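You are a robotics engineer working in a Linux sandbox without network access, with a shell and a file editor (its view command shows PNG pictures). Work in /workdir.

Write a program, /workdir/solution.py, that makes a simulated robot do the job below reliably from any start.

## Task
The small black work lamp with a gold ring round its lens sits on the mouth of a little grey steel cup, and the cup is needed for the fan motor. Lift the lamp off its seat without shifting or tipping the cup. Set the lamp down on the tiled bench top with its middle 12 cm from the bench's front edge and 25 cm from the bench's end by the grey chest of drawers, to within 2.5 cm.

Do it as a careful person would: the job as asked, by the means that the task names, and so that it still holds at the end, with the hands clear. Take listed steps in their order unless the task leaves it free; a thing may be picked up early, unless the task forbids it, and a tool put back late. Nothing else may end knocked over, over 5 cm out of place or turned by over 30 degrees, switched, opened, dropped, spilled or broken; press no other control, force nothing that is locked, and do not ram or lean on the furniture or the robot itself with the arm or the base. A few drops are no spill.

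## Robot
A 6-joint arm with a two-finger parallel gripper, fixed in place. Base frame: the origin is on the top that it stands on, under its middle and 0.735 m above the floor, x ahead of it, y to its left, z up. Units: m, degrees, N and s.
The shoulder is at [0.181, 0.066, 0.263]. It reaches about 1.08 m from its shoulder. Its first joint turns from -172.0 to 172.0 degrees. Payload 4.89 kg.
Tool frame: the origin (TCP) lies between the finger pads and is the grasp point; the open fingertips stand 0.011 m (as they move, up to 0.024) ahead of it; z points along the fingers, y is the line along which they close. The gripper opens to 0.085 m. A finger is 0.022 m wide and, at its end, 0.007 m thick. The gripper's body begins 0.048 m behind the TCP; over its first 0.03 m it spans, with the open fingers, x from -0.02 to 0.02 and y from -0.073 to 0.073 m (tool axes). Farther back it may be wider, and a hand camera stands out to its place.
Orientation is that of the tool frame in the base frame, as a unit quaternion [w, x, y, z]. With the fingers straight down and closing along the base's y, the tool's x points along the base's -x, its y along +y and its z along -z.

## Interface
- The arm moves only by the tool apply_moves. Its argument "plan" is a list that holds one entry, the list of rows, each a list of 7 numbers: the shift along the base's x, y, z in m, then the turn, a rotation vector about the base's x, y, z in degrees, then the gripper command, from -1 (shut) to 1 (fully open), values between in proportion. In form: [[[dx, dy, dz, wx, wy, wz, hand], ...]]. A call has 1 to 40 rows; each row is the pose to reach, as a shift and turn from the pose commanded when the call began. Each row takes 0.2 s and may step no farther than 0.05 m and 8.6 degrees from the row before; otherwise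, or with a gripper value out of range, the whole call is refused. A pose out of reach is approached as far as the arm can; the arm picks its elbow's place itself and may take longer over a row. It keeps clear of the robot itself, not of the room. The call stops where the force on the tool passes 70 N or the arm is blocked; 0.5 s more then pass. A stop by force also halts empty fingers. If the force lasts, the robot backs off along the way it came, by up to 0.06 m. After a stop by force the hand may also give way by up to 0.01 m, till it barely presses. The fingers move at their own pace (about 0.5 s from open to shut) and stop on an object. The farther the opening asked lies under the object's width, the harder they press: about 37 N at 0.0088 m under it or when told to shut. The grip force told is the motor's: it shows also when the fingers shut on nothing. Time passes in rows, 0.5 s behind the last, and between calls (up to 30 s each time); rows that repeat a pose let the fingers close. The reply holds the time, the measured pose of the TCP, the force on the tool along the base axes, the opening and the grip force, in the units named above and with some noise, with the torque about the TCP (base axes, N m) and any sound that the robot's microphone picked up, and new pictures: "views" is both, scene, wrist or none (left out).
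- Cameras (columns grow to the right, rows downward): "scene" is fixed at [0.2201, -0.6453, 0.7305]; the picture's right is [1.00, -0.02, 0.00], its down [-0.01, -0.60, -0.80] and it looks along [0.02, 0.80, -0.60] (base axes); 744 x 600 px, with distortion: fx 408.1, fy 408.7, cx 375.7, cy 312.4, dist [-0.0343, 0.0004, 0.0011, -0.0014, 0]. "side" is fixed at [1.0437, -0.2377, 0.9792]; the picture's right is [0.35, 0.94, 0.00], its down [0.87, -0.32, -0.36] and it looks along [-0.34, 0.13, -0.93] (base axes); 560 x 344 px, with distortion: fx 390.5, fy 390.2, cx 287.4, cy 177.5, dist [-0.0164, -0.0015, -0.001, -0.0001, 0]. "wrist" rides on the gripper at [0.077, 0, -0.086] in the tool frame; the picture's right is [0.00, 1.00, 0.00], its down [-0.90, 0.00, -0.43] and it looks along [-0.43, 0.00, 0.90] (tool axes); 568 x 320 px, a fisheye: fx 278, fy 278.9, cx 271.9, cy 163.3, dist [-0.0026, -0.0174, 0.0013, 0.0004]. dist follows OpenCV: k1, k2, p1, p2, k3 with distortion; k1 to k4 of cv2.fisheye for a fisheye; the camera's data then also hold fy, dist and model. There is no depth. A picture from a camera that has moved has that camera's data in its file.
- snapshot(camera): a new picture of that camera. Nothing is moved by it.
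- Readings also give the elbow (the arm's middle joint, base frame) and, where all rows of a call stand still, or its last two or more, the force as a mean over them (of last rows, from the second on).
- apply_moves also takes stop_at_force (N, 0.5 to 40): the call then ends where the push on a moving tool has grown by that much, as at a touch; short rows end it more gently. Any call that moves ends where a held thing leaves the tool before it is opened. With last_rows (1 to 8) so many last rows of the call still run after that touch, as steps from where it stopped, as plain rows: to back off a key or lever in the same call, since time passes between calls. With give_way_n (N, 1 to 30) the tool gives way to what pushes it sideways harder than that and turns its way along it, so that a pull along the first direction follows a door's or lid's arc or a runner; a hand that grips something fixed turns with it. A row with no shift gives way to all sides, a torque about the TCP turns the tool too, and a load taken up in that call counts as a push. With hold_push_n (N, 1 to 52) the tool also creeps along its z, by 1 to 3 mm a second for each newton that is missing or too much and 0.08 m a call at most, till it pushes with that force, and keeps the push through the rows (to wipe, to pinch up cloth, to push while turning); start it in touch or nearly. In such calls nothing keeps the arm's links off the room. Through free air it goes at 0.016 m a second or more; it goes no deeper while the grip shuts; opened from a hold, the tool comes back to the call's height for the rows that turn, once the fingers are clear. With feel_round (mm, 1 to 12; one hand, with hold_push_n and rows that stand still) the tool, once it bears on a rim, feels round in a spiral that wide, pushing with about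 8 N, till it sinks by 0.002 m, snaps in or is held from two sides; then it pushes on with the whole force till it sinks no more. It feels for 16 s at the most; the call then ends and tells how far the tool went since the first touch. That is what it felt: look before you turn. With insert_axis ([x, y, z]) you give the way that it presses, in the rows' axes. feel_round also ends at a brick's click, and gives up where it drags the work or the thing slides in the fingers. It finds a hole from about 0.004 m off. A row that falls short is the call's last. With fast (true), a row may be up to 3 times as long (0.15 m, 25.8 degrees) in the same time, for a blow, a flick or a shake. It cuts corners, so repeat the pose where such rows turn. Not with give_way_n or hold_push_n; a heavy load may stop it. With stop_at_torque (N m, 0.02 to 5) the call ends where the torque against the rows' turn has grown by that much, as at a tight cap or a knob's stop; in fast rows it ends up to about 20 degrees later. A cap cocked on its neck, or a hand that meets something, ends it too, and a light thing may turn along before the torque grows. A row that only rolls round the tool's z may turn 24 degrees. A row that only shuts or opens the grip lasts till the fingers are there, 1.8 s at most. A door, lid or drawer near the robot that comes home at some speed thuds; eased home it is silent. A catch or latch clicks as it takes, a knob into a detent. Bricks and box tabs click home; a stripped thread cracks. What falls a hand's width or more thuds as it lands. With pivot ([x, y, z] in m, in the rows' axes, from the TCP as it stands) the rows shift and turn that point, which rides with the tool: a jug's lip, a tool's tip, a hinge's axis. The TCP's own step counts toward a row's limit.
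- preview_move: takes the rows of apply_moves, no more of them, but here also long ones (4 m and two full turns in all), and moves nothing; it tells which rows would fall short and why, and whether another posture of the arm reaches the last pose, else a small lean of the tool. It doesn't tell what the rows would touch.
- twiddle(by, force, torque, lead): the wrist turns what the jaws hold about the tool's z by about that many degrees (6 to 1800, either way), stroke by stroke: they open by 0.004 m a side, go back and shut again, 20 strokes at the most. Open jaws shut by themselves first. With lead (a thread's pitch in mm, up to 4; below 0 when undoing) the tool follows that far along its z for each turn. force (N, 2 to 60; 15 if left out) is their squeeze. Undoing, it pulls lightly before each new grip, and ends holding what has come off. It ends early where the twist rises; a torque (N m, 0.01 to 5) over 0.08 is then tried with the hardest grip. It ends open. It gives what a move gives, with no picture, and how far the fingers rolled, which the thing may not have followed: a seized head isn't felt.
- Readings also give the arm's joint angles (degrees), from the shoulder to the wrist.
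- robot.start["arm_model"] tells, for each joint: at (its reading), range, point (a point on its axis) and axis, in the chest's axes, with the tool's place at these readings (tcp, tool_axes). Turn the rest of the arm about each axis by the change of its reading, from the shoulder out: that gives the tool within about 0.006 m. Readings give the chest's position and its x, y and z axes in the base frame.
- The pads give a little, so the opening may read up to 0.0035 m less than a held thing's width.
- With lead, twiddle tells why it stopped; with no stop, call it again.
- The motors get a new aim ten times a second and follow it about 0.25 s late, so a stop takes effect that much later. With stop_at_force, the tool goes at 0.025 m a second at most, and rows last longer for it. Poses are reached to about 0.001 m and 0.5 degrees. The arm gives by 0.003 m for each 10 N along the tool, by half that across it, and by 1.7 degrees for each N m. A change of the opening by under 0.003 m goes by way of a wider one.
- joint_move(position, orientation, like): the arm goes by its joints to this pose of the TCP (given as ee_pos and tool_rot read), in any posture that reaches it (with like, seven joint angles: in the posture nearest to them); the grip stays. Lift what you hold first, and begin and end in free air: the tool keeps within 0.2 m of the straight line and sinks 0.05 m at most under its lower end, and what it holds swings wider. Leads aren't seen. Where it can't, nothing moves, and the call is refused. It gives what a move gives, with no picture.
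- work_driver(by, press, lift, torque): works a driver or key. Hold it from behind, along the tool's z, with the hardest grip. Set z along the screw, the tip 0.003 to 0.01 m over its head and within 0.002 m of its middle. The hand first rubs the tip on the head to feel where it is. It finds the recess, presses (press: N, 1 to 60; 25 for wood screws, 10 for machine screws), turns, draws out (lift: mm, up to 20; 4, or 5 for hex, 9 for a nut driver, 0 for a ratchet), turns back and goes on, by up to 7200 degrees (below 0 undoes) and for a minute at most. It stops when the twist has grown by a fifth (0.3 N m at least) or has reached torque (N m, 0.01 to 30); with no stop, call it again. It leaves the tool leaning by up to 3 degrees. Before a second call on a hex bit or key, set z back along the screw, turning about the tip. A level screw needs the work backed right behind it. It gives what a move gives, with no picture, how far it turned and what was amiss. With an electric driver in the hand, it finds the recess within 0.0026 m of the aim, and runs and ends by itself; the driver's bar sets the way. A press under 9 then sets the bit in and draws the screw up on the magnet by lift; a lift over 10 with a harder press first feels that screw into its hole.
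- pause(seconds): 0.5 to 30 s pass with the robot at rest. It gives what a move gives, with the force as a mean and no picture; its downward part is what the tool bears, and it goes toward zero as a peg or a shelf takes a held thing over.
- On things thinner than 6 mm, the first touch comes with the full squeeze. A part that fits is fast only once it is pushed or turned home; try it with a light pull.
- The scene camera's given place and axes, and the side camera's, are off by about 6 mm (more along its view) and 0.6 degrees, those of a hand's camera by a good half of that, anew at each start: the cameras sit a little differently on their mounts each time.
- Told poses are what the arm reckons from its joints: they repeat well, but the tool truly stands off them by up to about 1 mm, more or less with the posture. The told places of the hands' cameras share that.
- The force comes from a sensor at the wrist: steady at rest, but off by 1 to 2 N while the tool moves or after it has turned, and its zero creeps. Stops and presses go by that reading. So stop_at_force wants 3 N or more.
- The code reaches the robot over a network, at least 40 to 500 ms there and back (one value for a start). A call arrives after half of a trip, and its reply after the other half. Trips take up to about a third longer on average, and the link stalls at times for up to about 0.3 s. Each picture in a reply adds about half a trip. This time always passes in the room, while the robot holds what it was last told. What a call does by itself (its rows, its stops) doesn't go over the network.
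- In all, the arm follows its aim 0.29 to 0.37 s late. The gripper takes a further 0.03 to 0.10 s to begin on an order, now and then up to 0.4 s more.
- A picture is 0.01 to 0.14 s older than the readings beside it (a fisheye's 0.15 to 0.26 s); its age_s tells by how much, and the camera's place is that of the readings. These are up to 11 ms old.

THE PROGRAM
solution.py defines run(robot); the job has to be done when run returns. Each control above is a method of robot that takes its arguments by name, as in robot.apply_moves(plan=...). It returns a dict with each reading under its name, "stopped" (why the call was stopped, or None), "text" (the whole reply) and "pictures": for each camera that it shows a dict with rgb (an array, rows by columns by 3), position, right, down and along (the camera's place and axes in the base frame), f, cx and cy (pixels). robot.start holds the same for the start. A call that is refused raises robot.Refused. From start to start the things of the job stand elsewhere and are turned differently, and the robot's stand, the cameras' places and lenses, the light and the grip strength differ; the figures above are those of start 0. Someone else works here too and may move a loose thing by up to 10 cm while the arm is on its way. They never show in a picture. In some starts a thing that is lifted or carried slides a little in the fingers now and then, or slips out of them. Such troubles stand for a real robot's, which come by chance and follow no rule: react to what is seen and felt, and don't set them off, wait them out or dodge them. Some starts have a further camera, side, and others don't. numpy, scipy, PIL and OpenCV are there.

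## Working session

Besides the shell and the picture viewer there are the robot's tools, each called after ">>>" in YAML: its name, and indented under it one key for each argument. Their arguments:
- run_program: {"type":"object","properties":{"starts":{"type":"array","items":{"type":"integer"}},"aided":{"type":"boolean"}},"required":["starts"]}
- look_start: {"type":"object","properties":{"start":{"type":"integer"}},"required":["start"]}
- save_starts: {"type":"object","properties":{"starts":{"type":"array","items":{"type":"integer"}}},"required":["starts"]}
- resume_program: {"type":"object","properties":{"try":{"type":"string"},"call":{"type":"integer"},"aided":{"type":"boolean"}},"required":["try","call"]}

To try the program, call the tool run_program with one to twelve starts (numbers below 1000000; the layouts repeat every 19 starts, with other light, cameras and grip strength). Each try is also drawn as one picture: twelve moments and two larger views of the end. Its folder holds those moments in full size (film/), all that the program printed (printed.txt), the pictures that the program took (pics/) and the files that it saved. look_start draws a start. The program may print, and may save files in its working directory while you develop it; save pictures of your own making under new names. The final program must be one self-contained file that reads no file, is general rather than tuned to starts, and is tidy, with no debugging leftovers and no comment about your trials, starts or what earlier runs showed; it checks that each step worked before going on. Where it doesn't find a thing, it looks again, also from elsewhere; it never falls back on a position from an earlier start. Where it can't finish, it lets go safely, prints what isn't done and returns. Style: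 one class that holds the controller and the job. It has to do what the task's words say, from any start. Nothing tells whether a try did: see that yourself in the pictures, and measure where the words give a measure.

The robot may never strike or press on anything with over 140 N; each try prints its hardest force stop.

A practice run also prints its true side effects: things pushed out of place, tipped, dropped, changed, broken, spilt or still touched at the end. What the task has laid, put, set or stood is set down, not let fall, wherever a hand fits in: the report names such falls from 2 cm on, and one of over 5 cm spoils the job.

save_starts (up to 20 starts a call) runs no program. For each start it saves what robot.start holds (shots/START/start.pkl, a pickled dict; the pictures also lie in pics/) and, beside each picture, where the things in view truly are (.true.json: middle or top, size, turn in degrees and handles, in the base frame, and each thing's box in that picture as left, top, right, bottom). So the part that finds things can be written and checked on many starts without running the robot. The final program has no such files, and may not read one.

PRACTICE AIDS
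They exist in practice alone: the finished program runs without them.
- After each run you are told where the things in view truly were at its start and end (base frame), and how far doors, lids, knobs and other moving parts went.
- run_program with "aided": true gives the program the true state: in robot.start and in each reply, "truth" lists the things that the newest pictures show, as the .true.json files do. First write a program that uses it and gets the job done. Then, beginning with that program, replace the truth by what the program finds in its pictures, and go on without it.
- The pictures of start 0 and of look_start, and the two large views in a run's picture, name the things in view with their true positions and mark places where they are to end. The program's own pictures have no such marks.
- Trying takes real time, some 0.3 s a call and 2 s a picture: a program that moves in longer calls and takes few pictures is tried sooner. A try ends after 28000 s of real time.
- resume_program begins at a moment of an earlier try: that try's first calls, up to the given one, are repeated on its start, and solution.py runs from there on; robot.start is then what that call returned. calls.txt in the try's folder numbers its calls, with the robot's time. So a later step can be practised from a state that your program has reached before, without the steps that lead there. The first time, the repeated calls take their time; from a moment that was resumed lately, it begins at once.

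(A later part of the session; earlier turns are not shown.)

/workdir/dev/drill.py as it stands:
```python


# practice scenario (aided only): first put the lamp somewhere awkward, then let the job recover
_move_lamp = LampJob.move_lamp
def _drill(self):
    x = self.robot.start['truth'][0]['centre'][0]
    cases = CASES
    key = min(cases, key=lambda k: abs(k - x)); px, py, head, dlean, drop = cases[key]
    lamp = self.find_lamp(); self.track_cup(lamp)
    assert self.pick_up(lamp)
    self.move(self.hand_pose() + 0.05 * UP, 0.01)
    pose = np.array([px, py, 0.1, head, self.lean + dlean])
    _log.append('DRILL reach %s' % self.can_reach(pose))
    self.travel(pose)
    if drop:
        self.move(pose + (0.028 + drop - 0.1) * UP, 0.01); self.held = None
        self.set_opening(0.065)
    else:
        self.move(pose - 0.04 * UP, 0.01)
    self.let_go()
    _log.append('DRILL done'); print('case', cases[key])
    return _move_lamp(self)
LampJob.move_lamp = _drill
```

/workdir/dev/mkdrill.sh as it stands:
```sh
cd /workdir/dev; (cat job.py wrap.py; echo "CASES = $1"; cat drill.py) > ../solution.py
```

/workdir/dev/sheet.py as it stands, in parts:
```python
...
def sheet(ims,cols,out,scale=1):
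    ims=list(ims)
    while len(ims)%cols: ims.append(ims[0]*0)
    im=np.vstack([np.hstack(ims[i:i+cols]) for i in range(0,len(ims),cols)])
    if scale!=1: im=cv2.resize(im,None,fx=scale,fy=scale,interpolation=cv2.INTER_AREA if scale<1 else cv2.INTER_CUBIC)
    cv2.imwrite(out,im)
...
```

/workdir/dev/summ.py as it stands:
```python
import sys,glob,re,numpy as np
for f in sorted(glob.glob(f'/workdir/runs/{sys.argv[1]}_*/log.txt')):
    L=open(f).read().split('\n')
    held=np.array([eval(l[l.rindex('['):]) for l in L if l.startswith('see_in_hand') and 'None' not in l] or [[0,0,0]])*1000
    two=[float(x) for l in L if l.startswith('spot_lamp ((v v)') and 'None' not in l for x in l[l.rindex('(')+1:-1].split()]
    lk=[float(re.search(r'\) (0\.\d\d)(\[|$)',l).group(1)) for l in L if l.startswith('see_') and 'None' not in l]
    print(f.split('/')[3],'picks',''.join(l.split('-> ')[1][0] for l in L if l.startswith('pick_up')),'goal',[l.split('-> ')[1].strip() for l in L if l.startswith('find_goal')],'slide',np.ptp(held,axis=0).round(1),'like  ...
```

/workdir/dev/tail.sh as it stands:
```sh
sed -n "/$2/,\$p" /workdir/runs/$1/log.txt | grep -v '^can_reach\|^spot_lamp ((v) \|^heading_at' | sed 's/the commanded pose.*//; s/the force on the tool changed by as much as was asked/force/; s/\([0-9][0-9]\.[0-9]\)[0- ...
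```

```bash
cd /workdir/dev && python3 summ.py 018; bash tail.sh 018_start100 'DRILL done' 90
```

```text
018_start100 picks TTTTT goal ['[1.0905, -0.0095]'] slide [14.7  1.  18.4] like 0.71 0.75 None ['spot_lamp'] over ['0.63'] ['(0.9789)'] unreach 2 left 0
018_start101 picks TT goal ['[1.092, -0.0097]'] slide [2.2 0.6 1.9] like 0.79 0.79 None [] over ['0.70'] ['(0.9940)'] unreach 0 left 0
018_start12 picks TT goal ['[1.0915, -0.0115]'] slide [1.5 0.8 2.1] like 0.75 0.69 None [] over ['0.68'] ['(0.9536)'] unreach 0 left 0
018_start14 picks TT goal ['[1.087, -0.0107]'] slide [2.9 0.5 3.2] like 0.71 0.74 None [] over ['0.54'] ['(0.9792)'] unreach 1 left 0
018_start3 picks TT goal ['[1.0895, -0.0095]'] slide [1.7 0.1 1.1] like 0.72 0.78 None [] over ['0.55'] ['(0.9407)'] unreach 0 left 0
018_start37 picks TTT goal ['[1.0905, -0.0125]'] slide [12.2  0.4 12.8] like 0.75 0.72 None [] over ['0.69'] ['(0.9802)'] unreach 0 left 0
DRILL done
move True t=79.8 at [0.7207,-0.0006,0.2004,169.5,36.1] w=0.0853 f=[-0.36,0.06,0.17]  []
move True t=88.3 at [0.7198,0.0,0.1999,5.1811,36.0] w=0.0853 f=[0.87,0.02,3.01]  []
move True t=90.3 at [0.6432,0.0221,0.1106,5.1129,36.0] w=0.0853 f=[1.01,0.42,3.06]  []
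move True t=92.5 at [0.7127,0.0216,0.0961,4.642,36.0] w=0.0853 f=[1.57,0.18,2.78]  []
spot_lamp ((v v) 0.5000) -> None 
move True t=95.8 at [0.6371,-0.0348,0.1172,-0.0739,35.7] w=0.0853 f=[0.41,0.44,3.06]  []
move True t=98.0 at [0.6526,0.0245,0.097,4.929,35.7] w=0.0853 f=[1.29,0.59,2.7]  []
spot_lamp ((v v) 0.5000) -> ([0.6569,0.0248,0.0125] R[-2.0,-1.0,172.0]) (0.8001 0.8361)
grasp ([0.6506,0.0253,0.0283,-4.0122,36.0] 0.0410 0.0650) 
move True t=101.1 at [0.6501,0.025,0.0739,-3.9161,36.1] w=0.0853 f=[0.9,0.13,3.16]  []
set_opening (0.0650) -> None t=103.1 at [0.6501,0.025,0.0738,-3.9161,36.1] w=0.0655 f=[0.97,0.28,2.92]  []
see_again ([0.6568,0.0251,0.0126] R[-2.0,-0.0,172.0]) 0.82
move True t=106.6 at [0.6508,0.0253,0.0282,-3.8405,36.1] w=0.0655 f=[-0.08,0.13,0.25]  []
see_again ([0.6564,0.025,0.0125] R[-2.0,0.0,172.0]) 0.83
move True t=108.3 at [0.6501,0.025,0.0281,-4.3871,36.1] w=0.0655 f=[-0.21,0.07,-0.02]  []
set_opening (0.0300) -> None t=111.3 at [0.65,0.025,0.0282,-4.3871,36.1] w=0.0407 f=[-0.18,-0.01,0.25]  []
pick_up True 
way_to_goal (([0.6564,0.025,0.0125] R[-2.0,0.0,172.0])) -> (([0.6564,0.025] 0.0150) ([0.7461,0.0108] 0.0150) ([0.7645,0.0481] 0.0150) ([0.8009,0.0683] 0.0150) ([0.8423,0.
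move True t=113.9 at [0.6502,0.025,0.0466,-4.3871,36.1] w=0.0407 f=[-0.03,-0.01,-1.0]  []
see_in_hand () -> ([0.6565,0.0244,0.0322] R[-2.0,0.0,172.0]) 0.75[-0.0033,0.0002,0.0154]
move True t=116.5 at [0.74,0.0121,0.0459,3.2294,35.8] w=0.041 f=[-0.08,0.22,-0.09]  []
see_in_hand () -> ([0.741,0.0114,0.0156] R[-2.0,1.0,179.0]) 0.86[-0.0169,0.0005,0.0251]
move False t=118.1 at [0.7401,0.0119,0.0459,3.2615,35.8] w=0.041 f=None stopped in row 3: force; 
set_opening (0.0650) -> None t=121.1 at [0.7401,0.0119,0.0457,3.2615,35.8] w=0.0652 f=[0.0,-0.07,-0.05]  []
move True t=123.3 at [0.7401,0.012,0.097,3.2615,35.8] w=0.0652 f=[0.07,-0.25,-0.05]  []
set_opening (0.0850) -> None t=125.7 at [0.7401,0.012,0.0969,3.2615,35.8] w=0.0853 f=[0.08,-0.16,0.0]  []
let_go () -> True 
move True t=128.1 at [0.6666,0.012,0.1101,3.7326,35.8] w=0.0853 f=[-0.4,-0.22,-0.34]  []
move True t=130.2 at [0.7357,0.0119,0.0968,4.1316,36.1] w=0.0853 f=[0.54,-0.33,-0.29]  []
spot_lamp ((v v) 0.5000) -> ([0.7418,0.0118,0.0131] R[-1.0,3.0,-179.0]) (0.8113 0.8143)
fit_cup ([0.814,0.0] (v v)) -> ([0.8159,-0.0004] True) (0.9588 0.9384)
grasp ([0.7357,0.0117,0.0283,1.1269,36.0] 0.0410 0.0650) 
move True t=133.3 at [0.7361,0.0113,0.0733,1.0875,36.2] w=0.0853 f=[0.24,-0.17,-0.06]  []
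set_opening (0.0650) -> None t=135.3 at [0.7361,0.0114,0.0733,1.0875,36.2] w=0.0652 f=[0.27,0.02,-0.04]  []
see_again ([0.7413,0.012,0.0124] R[-1.0,3.0,-179.0]) 0.81
move True t=138.9 at [0.7355,0.0117,0.0283,1.1957,35.7] w=0.0652 f=[0.0,-0.38,0.33]  []
see_again ([0.7411,0.012,0.0109] R[-0.0,4.0,-179.0]) 0.84
move True t=140.6 at [0.7355,0.0117,0.0283,1.1957,35.7] w=0.0652 f=[0.0,-0.44,0.37]  []
set_opening (0.0300) -> None t=143.6 at [0.7353,0.0116,0.0286,1.0875,36.2] w=0.0407 f=[0.0,-0.15,0.19]  []
pick_up True 
way_to_goal (([0.7411,0.012,0.0109] R[-0.0,4.0,-179.0])) -> (([0.7411,0.012] 0.0150) ([0.7468,0.011] 0.0150) ([0.7654,0.0481] 0.0150) ([0.8018,0.0682] 0.0150) ([0.8431,0.
move True t=146.2 at [0.7353,0.0118,0.0494,1.0875,36.2] w=0.0407 f=[0.15,-0.4,-1.48]  []
see_in_hand () -> ([0.7411,0.0111,0.0338] R[-0.0,4.0,-179.0]) 0.82[-0.0046,0.0008,0.016]
move True t=148.0 at [0.7408,0.0123,0.0472,1.0875,36.2] w=0.0407 f=[-0.35,-0.29,-0.94]  []
see_in_hand () -> ([0.7464,0.0118,0.0327] R[-0.0,4.0,-179.0]) 0.82[-0.004,0.0006,0.015]
move True t=150.1 at [0.7601,0.0483,0.0471,1.196,36.3] w=0.0407 f=[0.45,-0.11,-0.02]  []
see_in_hand () -> ([0.7674,0.0477,0.011] R[-0.0,4.0,-179.0]) 0.86[-0.0155,0.0007,0.0334]
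move False t=151.8 at [0.7598,0.0482,0.0471,1.1964,36.2] w=0.0407 f=None stopped in row 3: force; 
set_opening (0.0650) -> None t=154.6 at [0.7599,0.0482,0.047,1.1964,36.2] w=0.0655 f=[-0.03,0.06,0.2]  []
move True t=156.8 at [0.7594,0.0483,0.097,1.1964,36.2] w=0.0655 f=[0.01,0.21,-0.13]  []
set_opening (0.0850) -> None t=158.8 at [0.7594,0.0483,0.0968,1.1964,36.2] w=0.0853 f=[-0.13,0.26,-0.23]  []
let_go () -> True 
move True t=161.5 at [0.6925,0.0486,0.1101,6.9657,35.9] w=0.0853 f=[-0.76,0.35,0.43]  []
move True t=163.7 at [0.7624,0.0481,0.097,6.9591,35.9] w=0.085 f=[0.6,0.33,0.32]  []
spot_lamp ((v v) 0.5000) -> ([0.7678,0.0481,0.011] R[-1.0,3.0,-179.0]) (0.7195 0.7782)
fit_cup ([0.815,0.0] (v v)) -> ([0.8158,-0.0006] True) (0.9709 0.9142)
grasp ([0.7609,0.0479,0.0283,1.2373,36.0] 0.0410 0.0650) 
move True t=167.1 at [0.7612,0.0482,0.0734,0.7956,35.8] w=0.085 f=[0.07,0.28,0.69]  []
set_opening (0.0650) -> None t=169.2 at [0.7612,0.0481,0.0734,0.7956,35.8] w=0.0652 f=[-0.06,0.6,0.74]  []
see_again ([0.7673,0.0483,0.0099] R[-1.0,3.0,-179.0]) 0.79
move True t=172.7 at [0.7604,0.0481,0.0283,1.4102,35.7] w=0.0652 f=[0.22,-0.38,-0.18]  []
see_again ([0.7675,0.0485,0.0099] R[-1.0,3.0,-179.0]) 0.84
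move True t=174.4 at [0.7613,0.0488,0.0282,1.0162,36.2] w=0.0652 f=[0.25,-0.16,0.08]  []
set_opening (0.0300) -> None t=177.2 at [0.7612,0.0488,0.0282,1.0162,36.2] w=0.0407 f=[0.14,-0.42,-0.01]  []
pick_up True 
way_to_goal (([0.7675,0.0485,0.0099] R[-1.0,3.0,-179.0])) -> (([0.7675,0.0485] 0.0150) ([0.7667,0.0493] 0.0150) ([0.8031,0.0682] 0.0150) ([0.8439,0.0635] 0.0150) ([0.875,
move True t=179.9 at [0.7614,0.0486,0.0493,1.0162,36.2] w=0.0407 f=[0.24,-0.44,-1.12]  []
see_in_hand () -> ([0.7672,0.0481,0.0332] R[-1.0,3.0,-179.0]) 0.84[-0.0048,0.0006,0.0164]
move True t=181.7 at [0.7602,0.0491,0.048,1.0844,36.2] w=0.0407 f=[0.06,-0.4,-0.91]  []
see_in_hand () -> ([0.7668,0.0491,0.0295] R[-1.0,2.0,-178.0]) 0.81[-0.0057,0.0002,0.0188]
move True t=183.8 at [0.7962,0.0685,0.0495,0.9072,36.2] w=0.0407 f=[-0.16,-0.27,-1.07]  []
see_in_hand () -> ([0.8023,0.0682,0.0352] R[-1.0,3.0,-179.0]) 0.82[-0.0035,0.0004,0.0152]
move True t=186.0 at [0.8383,0.0641,0.0462,1.0162,36.2] w=0.041 f=[0.0,-0.71,-0.55]  []
see_in_hand () -> ([0.8443,0.063,0.0123] R[-1.0,3.0,-179.0]) 0.85[-0.0152,0.0011,0.0309]
move False t=187.8 at [0.8381,0.0638,0.0463,0.94,36.2] w=0.041 f=None stopped in row 3: force; 
set_opening (0.0650) -> None t=190.8 at [0.8382,0.0638,0.0462,0.94,36.2] w=0.0655 f=[0.24,0.21,0.25]  []
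move True t=193.0 at [0.8386,0.064,0.0973,1.0156,36.3] w=0.0655 f=[0.0,0.47,-0.16]  []
set_opening (0.0850) -> None t=194.9 at [0.8385,0.064,0.0972,1.0156,36.3] w=0.0853 f=[-0.01,0.27,-0.12]  []
let_go () -> True 
move True t=197.4 at [0.7693,0.0642,0.1098,7.7619,35.8] w=0.0853 f=[-0.45,0.41,0.14]  []
move True t=199.5 at [0.8396,0.0638,0.097,7.7619,35.8] w=0.0853 f=[1.03,-0.26,-0.22]  []
spot_lamp ((v v) 0.5000) -> ([0.845,0.064,0.011] R[-1.0,3.0,-179.0]) (0.7070 0.7597)
fit_cup ([0.815,-0.001] (v v)) -> ([0.8151,0.002] True) (0.8847 0.8650)
grasp ([0.8381,0.0638,0.0283,1.183,36.0] 0.0410 0.0650) 
move True t=202.9 at [0.8381,0.0643,0.073,0.9783,36.3] w=0.0853 f=[0.32,0.38,0.55]  []
set_opening (0.0650) -> None t=204.9 at [0.8382,0.064,0.0741,0.9783,36.3] w=0.0652 f=[0.07,0.17,0.08]  []
see_again ([0.8443,0.0639,0.0097] R[-1.0,3.0,-178.0]) 0.80
move True t=208.5 at [0.8384,0.0639,0.0279,0.9784,35.8] w=0.0652 f=[0.31,0.67,0.54]  []
see_again ([0.844,0.0637,0.0097] R[-1.0,4.0,-178.0]) 0.84
```

```bash
cd /workdir/dev && bash tail.sh 018_start37 'DRILL done' 50
```

```text
DRILL done
move True t=62.4 at [0.8787,-0.0404,0.11,0.7607,36.2] w=0.0853 f=[-0.84,-0.19,0.27]  []
move True t=64.5 at [0.9488,-0.0406,0.0971,0.2534,36.0] w=0.0853 f=[0.78,-0.15,-0.18]  []
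spot_lamp ((v v) 0.5000) -> ([0.9543,-0.0391,0.0141] R[1.0,3.0,-2.0]) (0.7520 0.8059)
grasp ([0.9486,-0.039,0.0283,-1.611,36.0] 0.0410 0.0650) 
move True t=67.1 at [0.9486,-0.0392,0.0735,-1.3051,35.9] w=0.0853 f=[-0.3,-0.19,-0.06]  []
set_opening (0.0650) -> None t=69.1 at [0.9485,-0.0393,0.0734,-1.3051,35.9] w=0.0651 f=[-0.26,-0.19,-0.1]  []
see_again ([0.9544,-0.0391,0.014] R[1.0,3.0,-3.0]) 0.84
move True t=72.8 at [0.9493,-0.0395,0.0288,-1.777,35.8] w=0.0651 f=[0.23,-0.24,0.43]  []
see_again ([0.9542,-0.0397,0.0139] R[1.0,2.0,-3.0]) 0.86
move True t=74.6 at [0.9483,-0.0393,0.0277,-1.777,35.8] w=0.0651 f=[0.34,-0.04,0.69]  []
set_opening (0.0300) -> None t=78.4 at [0.9483,-0.0393,0.0278,-1.777,35.8] w=0.0412 f=[0.3,0.08,0.73]  []
pick_up True 
way_to_goal (([0.9542,-0.0397,0.0139] R[1.0,2.0,-3.0])) -> (([0.9542,-0.0397] 0.0150) ([1.0223,-0.0261] 0.0150) ([1.0905,-0.0125] 0.0150)) 
move True t=80.8 at [0.9484,-0.0396,0.0457,-1.777,35.8] w=0.0412 f=[0.18,0.24,-1.11]  []
see_in_hand () -> ([0.9547,-0.041,0.0321] R[1.0,2.0,-3.0]) 0.77[-0.0028,0.0012,0.0147]
move True t=83.2 at [1.0157,-0.024,0.0443,-1.8092,35.8] w=0.0412 f=[0.1,-0.12,-0.25]  []
see_in_hand () -> ([1.0196,-0.0259,0.0132] R[1.0,2.0,-3.0]) 0.81[-0.015,0.0016,0.0275]
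move False t=85.1 at [1.0158,-0.0242,0.0444,-1.777,35.8] w=0.0412 f=None stopped in row 4: force; 
set_opening (0.0650) -> None t=88.0 at [1.0158,-0.0242,0.0441,-1.777,35.8] w=0.0655 f=[0.0,0.29,0.03]  []
move True t=90.2 at [1.0161,-0.0242,0.0972,-1.777,35.8] w=0.0655 f=[0.18,-0.25,-0.09]  []
set_opening (0.0850) -> None t=92.2 at [1.0161,-0.0241,0.0971,-1.777,35.8] w=0.0853 f=[0.29,-0.17,0.02]  []
let_go () -> True 
move True t=94.6 at [0.9443,-0.0251,0.1101,1.4143,36.2] w=0.0853 f=[-0.46,0.08,0.35]  []
move True t=96.9 at [1.0149,-0.0266,0.0974,1.5594,35.7] w=0.0853 f=[1.05,-0.04,-0.17]  []
spot_lamp ((v v) 0.5000) -> ([1.0199,-0.0252,0.0136] R[1.0,2.0,0.0]) (0.7785 0.8162)
grasp ([1.0141,-0.0253,0.0283,0.2305,36.0] 0.0410 0.0650) 
move True t=99.4 at [1.0139,-0.0246,0.073,0.6159,36.3] w=0.0853 f=[0.51,0.11,0.33]  []
set_opening (0.0650) -> None t=101.6 at [1.0139,-0.0246,0.073,0.6159,36.3] w=0.0651 f=[0.3,0.12,0.29]  []
see_again ([1.0197,-0.0253,0.0136] R[1.0,3.0,1.0]) 0.86
move True t=105.0 at [1.0141,-0.0254,0.028,0.109,35.7] w=0.0651 f=[-0.01,0.11,0.15]  []
see_again ([1.0196,-0.0259,0.0134] R[1.0,3.0,-0.0]) 0.85
move True t=106.8 at [1.0143,-0.0267,0.0293,0.109,35.7] w=0.0651 f=[-0.08,0.1,-0.02]  []
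set_opening (0.0300) -> None t=109.6 at [1.0142,-0.0263,0.0293,0.1442,35.7] w=0.0412 f=[0.02,-0.31,0.79]  []
pick_up True 
way_to_goal (([1.0196,-0.0259,0.0134] R[1.0,3.0,-0.0])) -> (([1.0196,-0.0259] 0.0150) ([1.0905,-0.0125] 0.0150)) 
move True t=112.0 at [1.0136,-0.0259,0.0469,0.109,35.7] w=0.0412 f=[-0.2,0.01,-1.15]  []
see_in_hand () -> ([1.0194,-0.0272,0.0317] R[1.0,3.0,-0.0]) 0.78[-0.0042,0.0013,0.0157]
move True t=114.3 at [1.0848,-0.0116,0.0461,0.109,35.7] w=0.0412 f=[-0.02,-0.08,-0.76]  []
see_in_hand () -> ([1.091,-0.0132,0.0316] R[1.0,3.0,-0.0]) 0.72[-0.0035,0.0016,0.0154]
move False t=118.5 at [1.085,-0.0118,0.0293,0.1442,35.7] w=0.0412 f=None stopped in row 15: force; 
set_opening (0.0650) -> None t=121.3 at [1.085,-0.0118,0.029,0.1442,35.7] w=0.0651 f=[0.23,0.23,0.54]  []
move True t=123.7 at [1.0849,-0.0118,0.0969,0.1442,35.7] w=0.0651 f=[0.22,0.2,0.0]  []
set_opening (0.0850) -> None t=125.7 at [1.0848,-0.0118,0.0967,0.1442,35.7] w=0.0853 f=[0.32,0.18,-0.01]  []
let_go () -> True 
move True t=128.1 at [1.0161,-0.0122,0.1107,2.174,36.0] w=0.0853 f=[-0.32,0.2,0.09]  []
move True t=130.2 at [1.0858,-0.0144,0.0961,2.646,36.2] w=0.0853 f=[1.24,0.19,0.33]  []
spot_lamp ((v v) 0.5000) -> ([1.0912,-0.013,0.0135] R[1.0,2.0,1.0]) (0.7460 0.8069)
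move True t=133.4 at [0.9513,0.0294,0.2123,4.4277,24.1] w=0.0853 f=[-0.71,-0.2,0.2]  []
look_over (([1.0912,-0.013,0.0135] R[1.0,2.0,1.0])) -> True 0.69
```

```bash
cd /workdir/dev && bash mkdrill.sh "{.689:(0.705,-0.006,0,0,0.037), .679:(0.70,-0.006,0,0,0.037), .87:(0.895,0.058,0,0,0.037), 1.023:(1.035,-0.007,0,0,0.037), .814:(.842,-0.006,0,0,0.037), .977:(0.985,-0.006,0,0,0.037)}"
```

```text
(no output)
```

>>> run_program:
  starts: [3,14,37,12,100,101]
  aided: true

```text
start 3: the program ran to its end; ended at 185 s after 137 calls; force stops 0; side effects: work lamp tipped; picture: runs/019_start3/film.png
truly, at the start (base frame, m): small work lamp middle [0.689, -0.006, 0.038], turned 0.0 degrees; tiled bench top top [0.35, 0.0, 0.0], turned 0.0 degrees; soldering gun plug middle [0.424, 0.168, 0.039], turned -9.0 degrees; power strip switch middle [0.43, 0.2, 0.03], turned to 12.0 degrees (shut -12.0, open 12.0); soldering gun cord middle [0.421, 0.229, 0.023]; power strip middle [0.437, 0.247, 0.014], turned -9.0 degrees; steel wire middle [0.5, 0.397, 0.047], turned 0.0 degrees; red analogue probe middle [0.466, 0.381, 0.049], turned -71.0 degrees; thermostat middle [0.586, 0.39, 0.055], turned 35.0 degrees; steel cap middle [0.577, 0.341, 0.008], turned 0.0 degrees; black analogue probe middle [0.371, 0.403, 0.049], turned -148.0 degrees; steel motor cap middle [0.689, 0.0, 0.011], turned 0.0 degrees; paper scrap middle [0.381, 0.416, 0.045], its own corners [[0.368, 0.381, 0.045], [0.411, 0.394, 0.045], [0.394, 0.452, 0.045], [0.351, 0.439, 0.045]], 100% lying open; red multimeter probe middle [0.284, 0.32, 0.004], turned 160.0 degrees; brass fitting middle [0.547, 0.443, 0.063], turned 23.0 degrees; fan plug middle [0.655, 0.372,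 0.034], turned -10.0 degrees
truly, at the end (base frame, m): small work lamp middle [1.091, -0.015, 0.021], turned -70.0 degrees; tiled bench top top [0.35, 0.0, 0.0], turned 0.0 degrees; steel motor cap middle [0.689, 0.0, 0.011], turned 0.0 degrees; fan cord middle [0.837, 0.273, 0.007]; block battery middle [1.03, 0.209, 0.01], turned 170.0 degrees; block battery middle [1.09, 0.209, 0.01], turned -170.0 degrees; cartridge fuse middle [1.03, 0.298, 0.006], turned 0.0 degrees; fan plug middle [0.655, 0.372, 0.034], turned -10.0 degrees
truly, parts that move: power strip switch turns from -12 (shut) to 12 (open) degrees: 12 at the start, 12 to 12 on the way, 12 at the end; work lamp button slides from 0 (shut) to 2 (open) mm: -0 at the start, -0 to -0 on the way, -0 at the end
case (0.705, -0.006, 0, 0, 0.037)
The lamp is set down on the bench, 5 mm from its place.
Not done: the lamp does not stand the same way up as it stood.
The cup stands where it stood.

start 14: the program ran to its end; ended at 135 s after 89 calls; force stops 0; side effects: work lamp tipped; picture: runs/019_start14/film.png
truly, at the start (base frame, m): small work lamp middle [0.679, -0.006, 0.038], turned 0.0 degrees; tiled bench top top [0.35, 0.0, 0.0], turned 0.0 degrees; stout screwdriver middle [0.568, 0.488, 0.099], turned 50.0 degrees; steel wire middle [0.5, 0.397, 0.047], turned 0.0 degrees; red analogue probe middle [0.466, 0.381, 0.049], turned -71.0 degrees; thermostat middle [0.586, 0.39, 0.055], turned 35.0 degrees; brass fitting middle [0.547, 0.443, 0.063], turned 23.0 degrees; small flat screwdriver middle [0.531, 0.493, 0.07], turned -5.0 degrees; soldering gun trigger middle [0.397, 0.488, 0.1], slid to -0.0 (shut 0.0, open 0.004); screw middle [0.486, 0.474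, 0.058], turned -90.0 degrees; screw middle [0.484, 0.486, 0.065], turned -93.0 degrees; small flat screwdriver middle [0.532, 0.492, 0.056], turned 0.0 degrees; screw middle [0.503, 0.475, 0.057], turned 93.0 degrees; small flat screwdriver middle [0.571, 0.492, 0.056], turned -1.0 degrees; soldering gun middle [0.391, 0.497, 0.106], turned 2.0 degrees; fine flat screwdriver middle [0.536, 0.608, 0.131], turned -3.0 degrees
truly, at the end (base frame, m): small work lamp middle [1.089, -0.011, 0.015], turned 25.0 degrees; tiled bench top top [0.35, 0.0, 0.0], turned 0.0 degrees; steel motor cap middle [0.678, 0.0, 0.011], turned 0.0 degrees; fan cord middle [0.837, 0.273, 0.007]; block battery middle [1.03, 0.209, 0.01], turned 170.0 degrees; block battery middle [1.09, 0.209, 0.01], turned -170.0 degrees; cartridge fuse middle [1.03, 0.298, 0.006], turned 0.0 degrees; fan plug middle [0.655, 0.372, 0.034], turned -10.0 degrees
truly, parts that move: soldering gun trigger slides from 0 (shut) to 4 (open) mm: -0 at the start, -0 to -0 on the way, -0 at the end; power strip switch turns from -12 (shut) to 12 (open) degrees: 12 at the start, 12 to 12 on the way, 12 at the end; work lamp button slides from 0 (shut) to 2 (open) mm: -0 at the start, -0 to -0 on the way, -0 at the end
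case (0.7, -0.006, 0, 0, 0.037)
The lamp is set down on the bench, 1 mm from its place.
The cup stands where it stood.

start 37: the program ran to its end; ended at 145 s after 116 calls; force stops 0; side effects: work lamp tipped; picture: runs/019_start37/film.png
truly, at the start (base frame, m): small work lamp middle [0.87, 0.066, 0.038], turned 0.0 degrees; tiled bench top top [0.35, 0.0, 0.0], turned 0.0 degrees; soldering gun plug middle [0.424, 0.168, 0.039], turned -9.0 degrees; power strip switch middle [0.43, 0.2, 0.03], turned to 12.0 degrees (shut -12.0, open 12.0); soldering gun cord middle [0.421, 0.229, 0.023]; steel motor cap middle [0.87, 0.072, 0.011], turned 0.0 degrees; power strip middle [0.437, 0.247, 0.014], turned -9.0 degrees; steel cap middle [0.577, 0.341, 0.008], turned 0.0 degrees; fan plug middle [0.655, 0.372, 0.034], turned -10.0 degrees; thermostat middle [0.586, 0.39, 0.055], turned 35.0 degrees; fan cord middle [0.837, 0.273, 0.007]; socket block middle [0.655, 0.372, 0.012], turned -10.0 degrees; washer middle [0.545, 0.407, 0.046], turned 0.0 degrees; steel wire middle [0.5, 0.397, 0.047], turned 0.0 degrees; washer middle [0.529, 0.409, 0.046], turned 0.0 degrees; red analogue probe middle [0.466, 0.381, 0.049], turned -71.0 degrees
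truly, at the end (base frame, m): small work lamp middle [1.09, -0.01, 0.015], turned 117.0 degrees; tiled bench top top [0.35, 0.0, 0.0], turned 0.0 degrees; steel motor cap middle [0.87, 0.072, 0.011], turned 0.0 degrees; block battery middle [1.03, 0.209, 0.01], turned 170.0 degrees; fan cord middle [0.837, 0.273, 0.007]; block battery middle [1.09, 0.209, 0.01], turned -170.0 degrees; cartridge fuse middle [1.03, 0.298, 0.006], turned 0.0 degrees; cartridge fuse middle [1.091, 0.298, 0.006], turned 20.0 degrees; dusting brush middle [1.218, 0.239, 0.006], turned 80.0 degrees
truly, parts that move: power strip switch turns from -12 (shut) to 12 (open) degrees: 12 at the start, 12 to 12 on the way, 12 at the end; work lamp button slides from 0 (shut) to 2 (open) mm: -0 at the start, -0 to -0 on the way, -0 at the end; fan dial turns from 90 (shut) to 180 (open) degrees: 90 at the start, 90 to 90 on the way, 90 at the end
case (0.895, 0.058, 0, 0, 0.037)
The lamp is set down on the bench, 1 mm from its place.
The cup stands where it stood.

start 12: the program ran to its end; ended at 65 s after 62 calls; force stops 0; side effects: work lamp tipped; picture: runs/019_start12/film.png
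truly, at the start (base frame, m): small work lamp middle [1.023, -0.006, 0.038], turned 0.0 degrees; tiled bench top top [0.35, 0.0, 0.0], turned 0.0 degrees; soldering gun plug middle [0.424, 0.168, 0.039], turned -9.0 degrees; power strip switch middle [0.43, 0.2, 0.03], turned to 12.0 degrees (shut -12.0, open 12.0); soldering gun cord middle [0.421, 0.229, 0.023]; power strip middle [0.437, 0.247, 0.014], turned -9.0 degrees; steel cap middle [0.577, 0.341, 0.008], turned 0.0 degrees; red multimeter probe middle [0.284, 0.32, 0.004], turned 160.0 degrees; steel wire middle [0.5, 0.397, 0.047], turned 0.0 degrees; red analogue probe middle [0.466, 0.381, 0.049], turned -71.0 degrees; thermostat middle [0.586, 0.39, 0.055], turned 35.0 degrees; black analogue probe middle [0.371, 0.403, 0.049], turned -148.0 degrees; paper scrap middle [0.381, 0.416, 0.045], its own corners [[0.368, 0.381, 0.045], [0.411, 0.394, 0.045], [0.394, 0.452, 0.045], [0.351, 0.439, 0.045]], 100% lying open; fan plug middle [0.655, 0.372, 0.034], turned -10.0 degrees; red clip lead middle [0.222, 0.317, 0.015]; screw middle [0.495, 0.445, 0.062], turned -28.0 degrees
truly, at the end (base frame, m): small work lamp middle [1.078, -0.009, 0.021], turned 58.0 degrees; tiled bench top top [0.35, 0.0, 0.0], turned 0.0 degrees; steel motor cap middle [1.023, 0.0, 0.011], turned 0.0 degrees; block battery middle [1.03, 0.209, 0.01], turned 170.0 degrees; block battery middle [1.09, 0.209, 0.01], turned -170.0 degrees; cartridge fuse middle [1.03, 0.298, 0.006], turned 0.0 degrees; cartridge fuse middle [1.091, 0.298, 0.006], turned 20.0 degrees; dusting brush middle [1.218, 0.239, 0.006], turned 80.0 degrees; fan cord middle [0.837, 0.273, 0.007]
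truly, parts that move: power strip switch turns from -12 (shut) to 12 (open) degrees: 12 at the start, 12 to 12 on the way, 12 at the end; work lamp button slides from 0 (shut) to 2 (open) mm: -0 at the start, -0 to -0 on the way, -0 at the end
case (1.035, -0.007, 0, 0, 0.037)
Not done: the fingers cannot get at the lamp to set it down at its place.

start 100: the program ran to its end; ended at 70 s after 62 calls; force stops 0; side effects: work lamp tipped; picture: runs/019_start100/film.png
truly, at the start (base frame, m): small work lamp middle [0.814, -0.006, 0.038], turned 0.0 degrees; tiled bench top top [0.35, 0.0, 0.0], turned 0.0 degrees
truly, at the end (base frame, m): small work lamp middle [0.857, -0.012, 0.021], turned 62.0 degrees; tiled bench top top [0.35, 0.0, 0.0], turned 0.0 degrees; steel motor cap middle [0.814, 0.0, 0.011], turned 0.0 degrees; fan cord middle [0.837, 0.273, 0.007]; block battery middle [1.03, 0.209, 0.01], turned 170.0 degrees; block battery middle [1.09, 0.209, 0.01], turned -170.0 degrees; cartridge fuse middle [1.03, 0.298, 0.006], turned 0.0 degrees; fan plug middle [0.655, 0.372, 0.034], turned -10.0 degrees
truly, parts that move: power strip switch turns from -12 (shut) to 12 (open) degrees: 12 at the start, 12 to 12 on the way, 12 at the end; work lamp button slides from 0 (shut) to 2 (open) mm: -0 at the start, -0 to -0 on the way, -0 at the end
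case (0.842, -0.006, 0, 0, 0.037)
Not done: the fingers cannot get at the lamp to set it down at its place.

start 101: the program ran to its end; ended at 57 s after 62 calls; force stops 0; side effects: work lamp tipped; picture: runs/019_start101/film.png
truly, at the start (base frame, m): small work lamp middle [0.977, -0.006, 0.038], turned 0.0 degrees; tiled bench top top [0.35, 0.0, 0.0], turned 0.0 degrees; soldering gun plug middle [0.424, 0.168, 0.039], turned -9.0 degrees; power strip switch middle [0.43, 0.2, 0.03], turned to 12.0 degrees (shut -12.0, open 12.0); soldering gun cord middle [0.421, 0.229, 0.023]; power strip middle [0.437, 0.247, 0.014], turned -9.0 degrees
truly, at the end (base frame, m): small work lamp middle [1.028, -0.023, 0.021], turned 59.0 degrees; tiled bench top top [0.35, 0.0, 0.0], turned 0.0 degrees; steel motor cap middle [0.977, 0.0, 0.011], turned 0.0 degrees; block battery middle [1.03, 0.209, 0.01], turned 170.0 degrees; block battery middle [1.09, 0.209, 0.01], turned -170.0 degrees; fan cord middle [0.837, 0.273, 0.007]; cartridge fuse middle [1.03, 0.298, 0.006], turned 0.0 degrees; cartridge fuse middle [1.091, 0.298, 0.006], turned 20.0 degrees; dusting brush middle [1.218, 0.239, 0.006], turned 80.0 degrees
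truly, parts that move: power strip switch turns from -12 (shut) to 12 (open) degrees: 12 at the start, 12 to 12 on the way, 12 at the end; work lamp button slides from 0 (shut) to 2 (open) mm: -0 at the start, -0 to -0 on the way, -0 at the end
case (0.985, -0.006, 0, 0, 0.037)
Not done: the fingers cannot get at the lamp to set it down at its place.
```

```bash
cd /workdir/dev && ls ../runs | tail -40 | tr '\n' ' '; ls ../runs/019_start14/pics | tr '\n' ' '; cat sheet.py
```

```text
009_start12 009_start14 009_start3 009_start37 010_start104 010_start108 010_start109 010_start110 010_start111 010_start112 010_start113 010_start114 010_start115 010_start116 010_start117 010_start3 017_start207 017_start222 017_start230 017_start240 017_start249 017_start252 017_start258 017_start269 017_start272 017_start314 017_start316 017_start318 018_start100 018_start101 018_start12 018_start14 018_start3 018_start37 019_start100 019_start101 019_start12 019_start14 019_start3 019_start37 000_scene.json 000_scene.png 000_side.json 000_side.png 000_wrist.json 000_wrist.png 003_wrist.json 003_wrist.png 009_wrist.json 009_wrist.png 014_wrist.json 014_wrist.png 017_wrist.json 017_wrist.png 021_wrist.json 021_wrist.png 025_wrist.json 025_wrist.png 027_wrist.json 027_wrist.png 031_wrist.json 031_wrist.png 034_wrist.json 034_wrist.png 040_wrist.json 040_wrist.png 043_wrist.json 043_wrist.png 056_wrist.json 056_wrist.png 059_wrist.json 059_wrist.png 062_wrist.json 062_wrist.png 071_wrist.json 071_wrist.png 074_wrist.json 074_wrist.png 081_wrist.json 081_wrist.png 084_wrist.json 084_wrist.png 086_wrist.json 086_wrist.png 089_wrist.json 089_wrist.png 091_wrist.json 091_wrist.png 098_wrist.json 098_wrist.png 101_wrist.json 101_wrist.png 104_wrist.json 104_wrist.png 108_wrist.json 108_wrist.png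 import sys,cv2,numpy as np,glob
def sheet(ims,cols,out,scale=1):
    ims=list(ims)
    while len(ims)%cols: ims.append(ims[0]*0)
    im=np.vstack([np.hstack(ims[i:i+cols]) for i in range(0,len(ims),cols)])
    if scale!=1: im=cv2.resize(im,None,fx=scale,fy=scale,interpolation=cv2.INTER_AREA if scale<1 else cv2.INTER_CUBIC)
    cv2.imwrite(out,im)
if __name__=='__main__':
    run,cols,scale,out=sys.argv[1],int(sys.argv[2]),float(sys.argv[3]),sys.argv[4]
    fs=sorted(glob.glob(run+'/pics/*_wrist.png'))
    if len(sys.argv)>5: fs=[f for f in fs if int(f.split('/')[-1][:3]) in map(int,sys.argv[5:])]
    ims=[]
    for f in fs:
        im=cv2.imread(f); cv2.putText(im,f.split('/')[-1][:3],(30,25),0,.7,(0,255,0),2); ims.append(im)
    sheet(ims,cols,out,scale)
```

```bash
cd /workdir/dev && cat > crop1.py <<'EOF'
import cv2,numpy as np,glob
from sheet import sheet
ims=[]
def crop(f):
    im=cv2.imread(f)[90:290,172:372]; im=cv2.resize(im,None,fx=1.6,fy=1.6,interpolation=cv2.INTER_CUBIC); cv2.putText(im,f.split('/')[2][4:]+' '+f.split('/')[-1][:3],(5,20),0,.6,(0,255,0),2); return im
for n in (31,34,40,43): ims.append(crop(f'../runs/019_start14/pics/{n:03d}_wrist.png'))
for r in ('019_start14','019_start3','017_start230','017_start249'):
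    fs=sorted(glob.glob(f'../runs/{r}/pics/*_wrist.png'))
    ims+= [crop(f) for f in fs[-3:-1]]
sheet(ims,4,'/workdir/dev/btn.png')
EOF
python3 crop1.py
```

```text
(no output)
```

View /workdir/dev/btn.png

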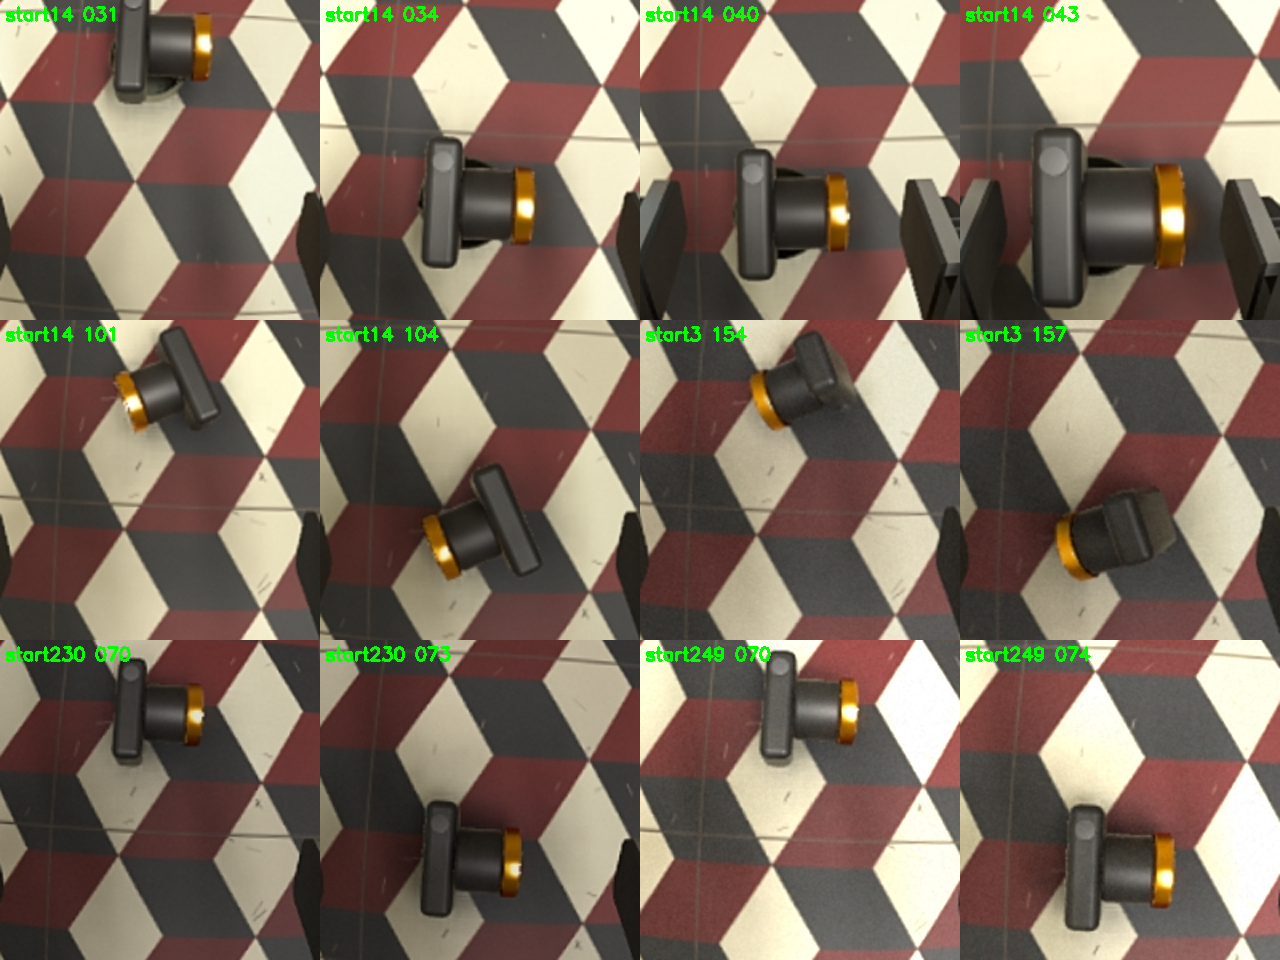

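```bash
cd /workdir/dev && cat job.py wrap.py > ../solution.py && cp job.py job_v1.py
```

```text
(no output)
```

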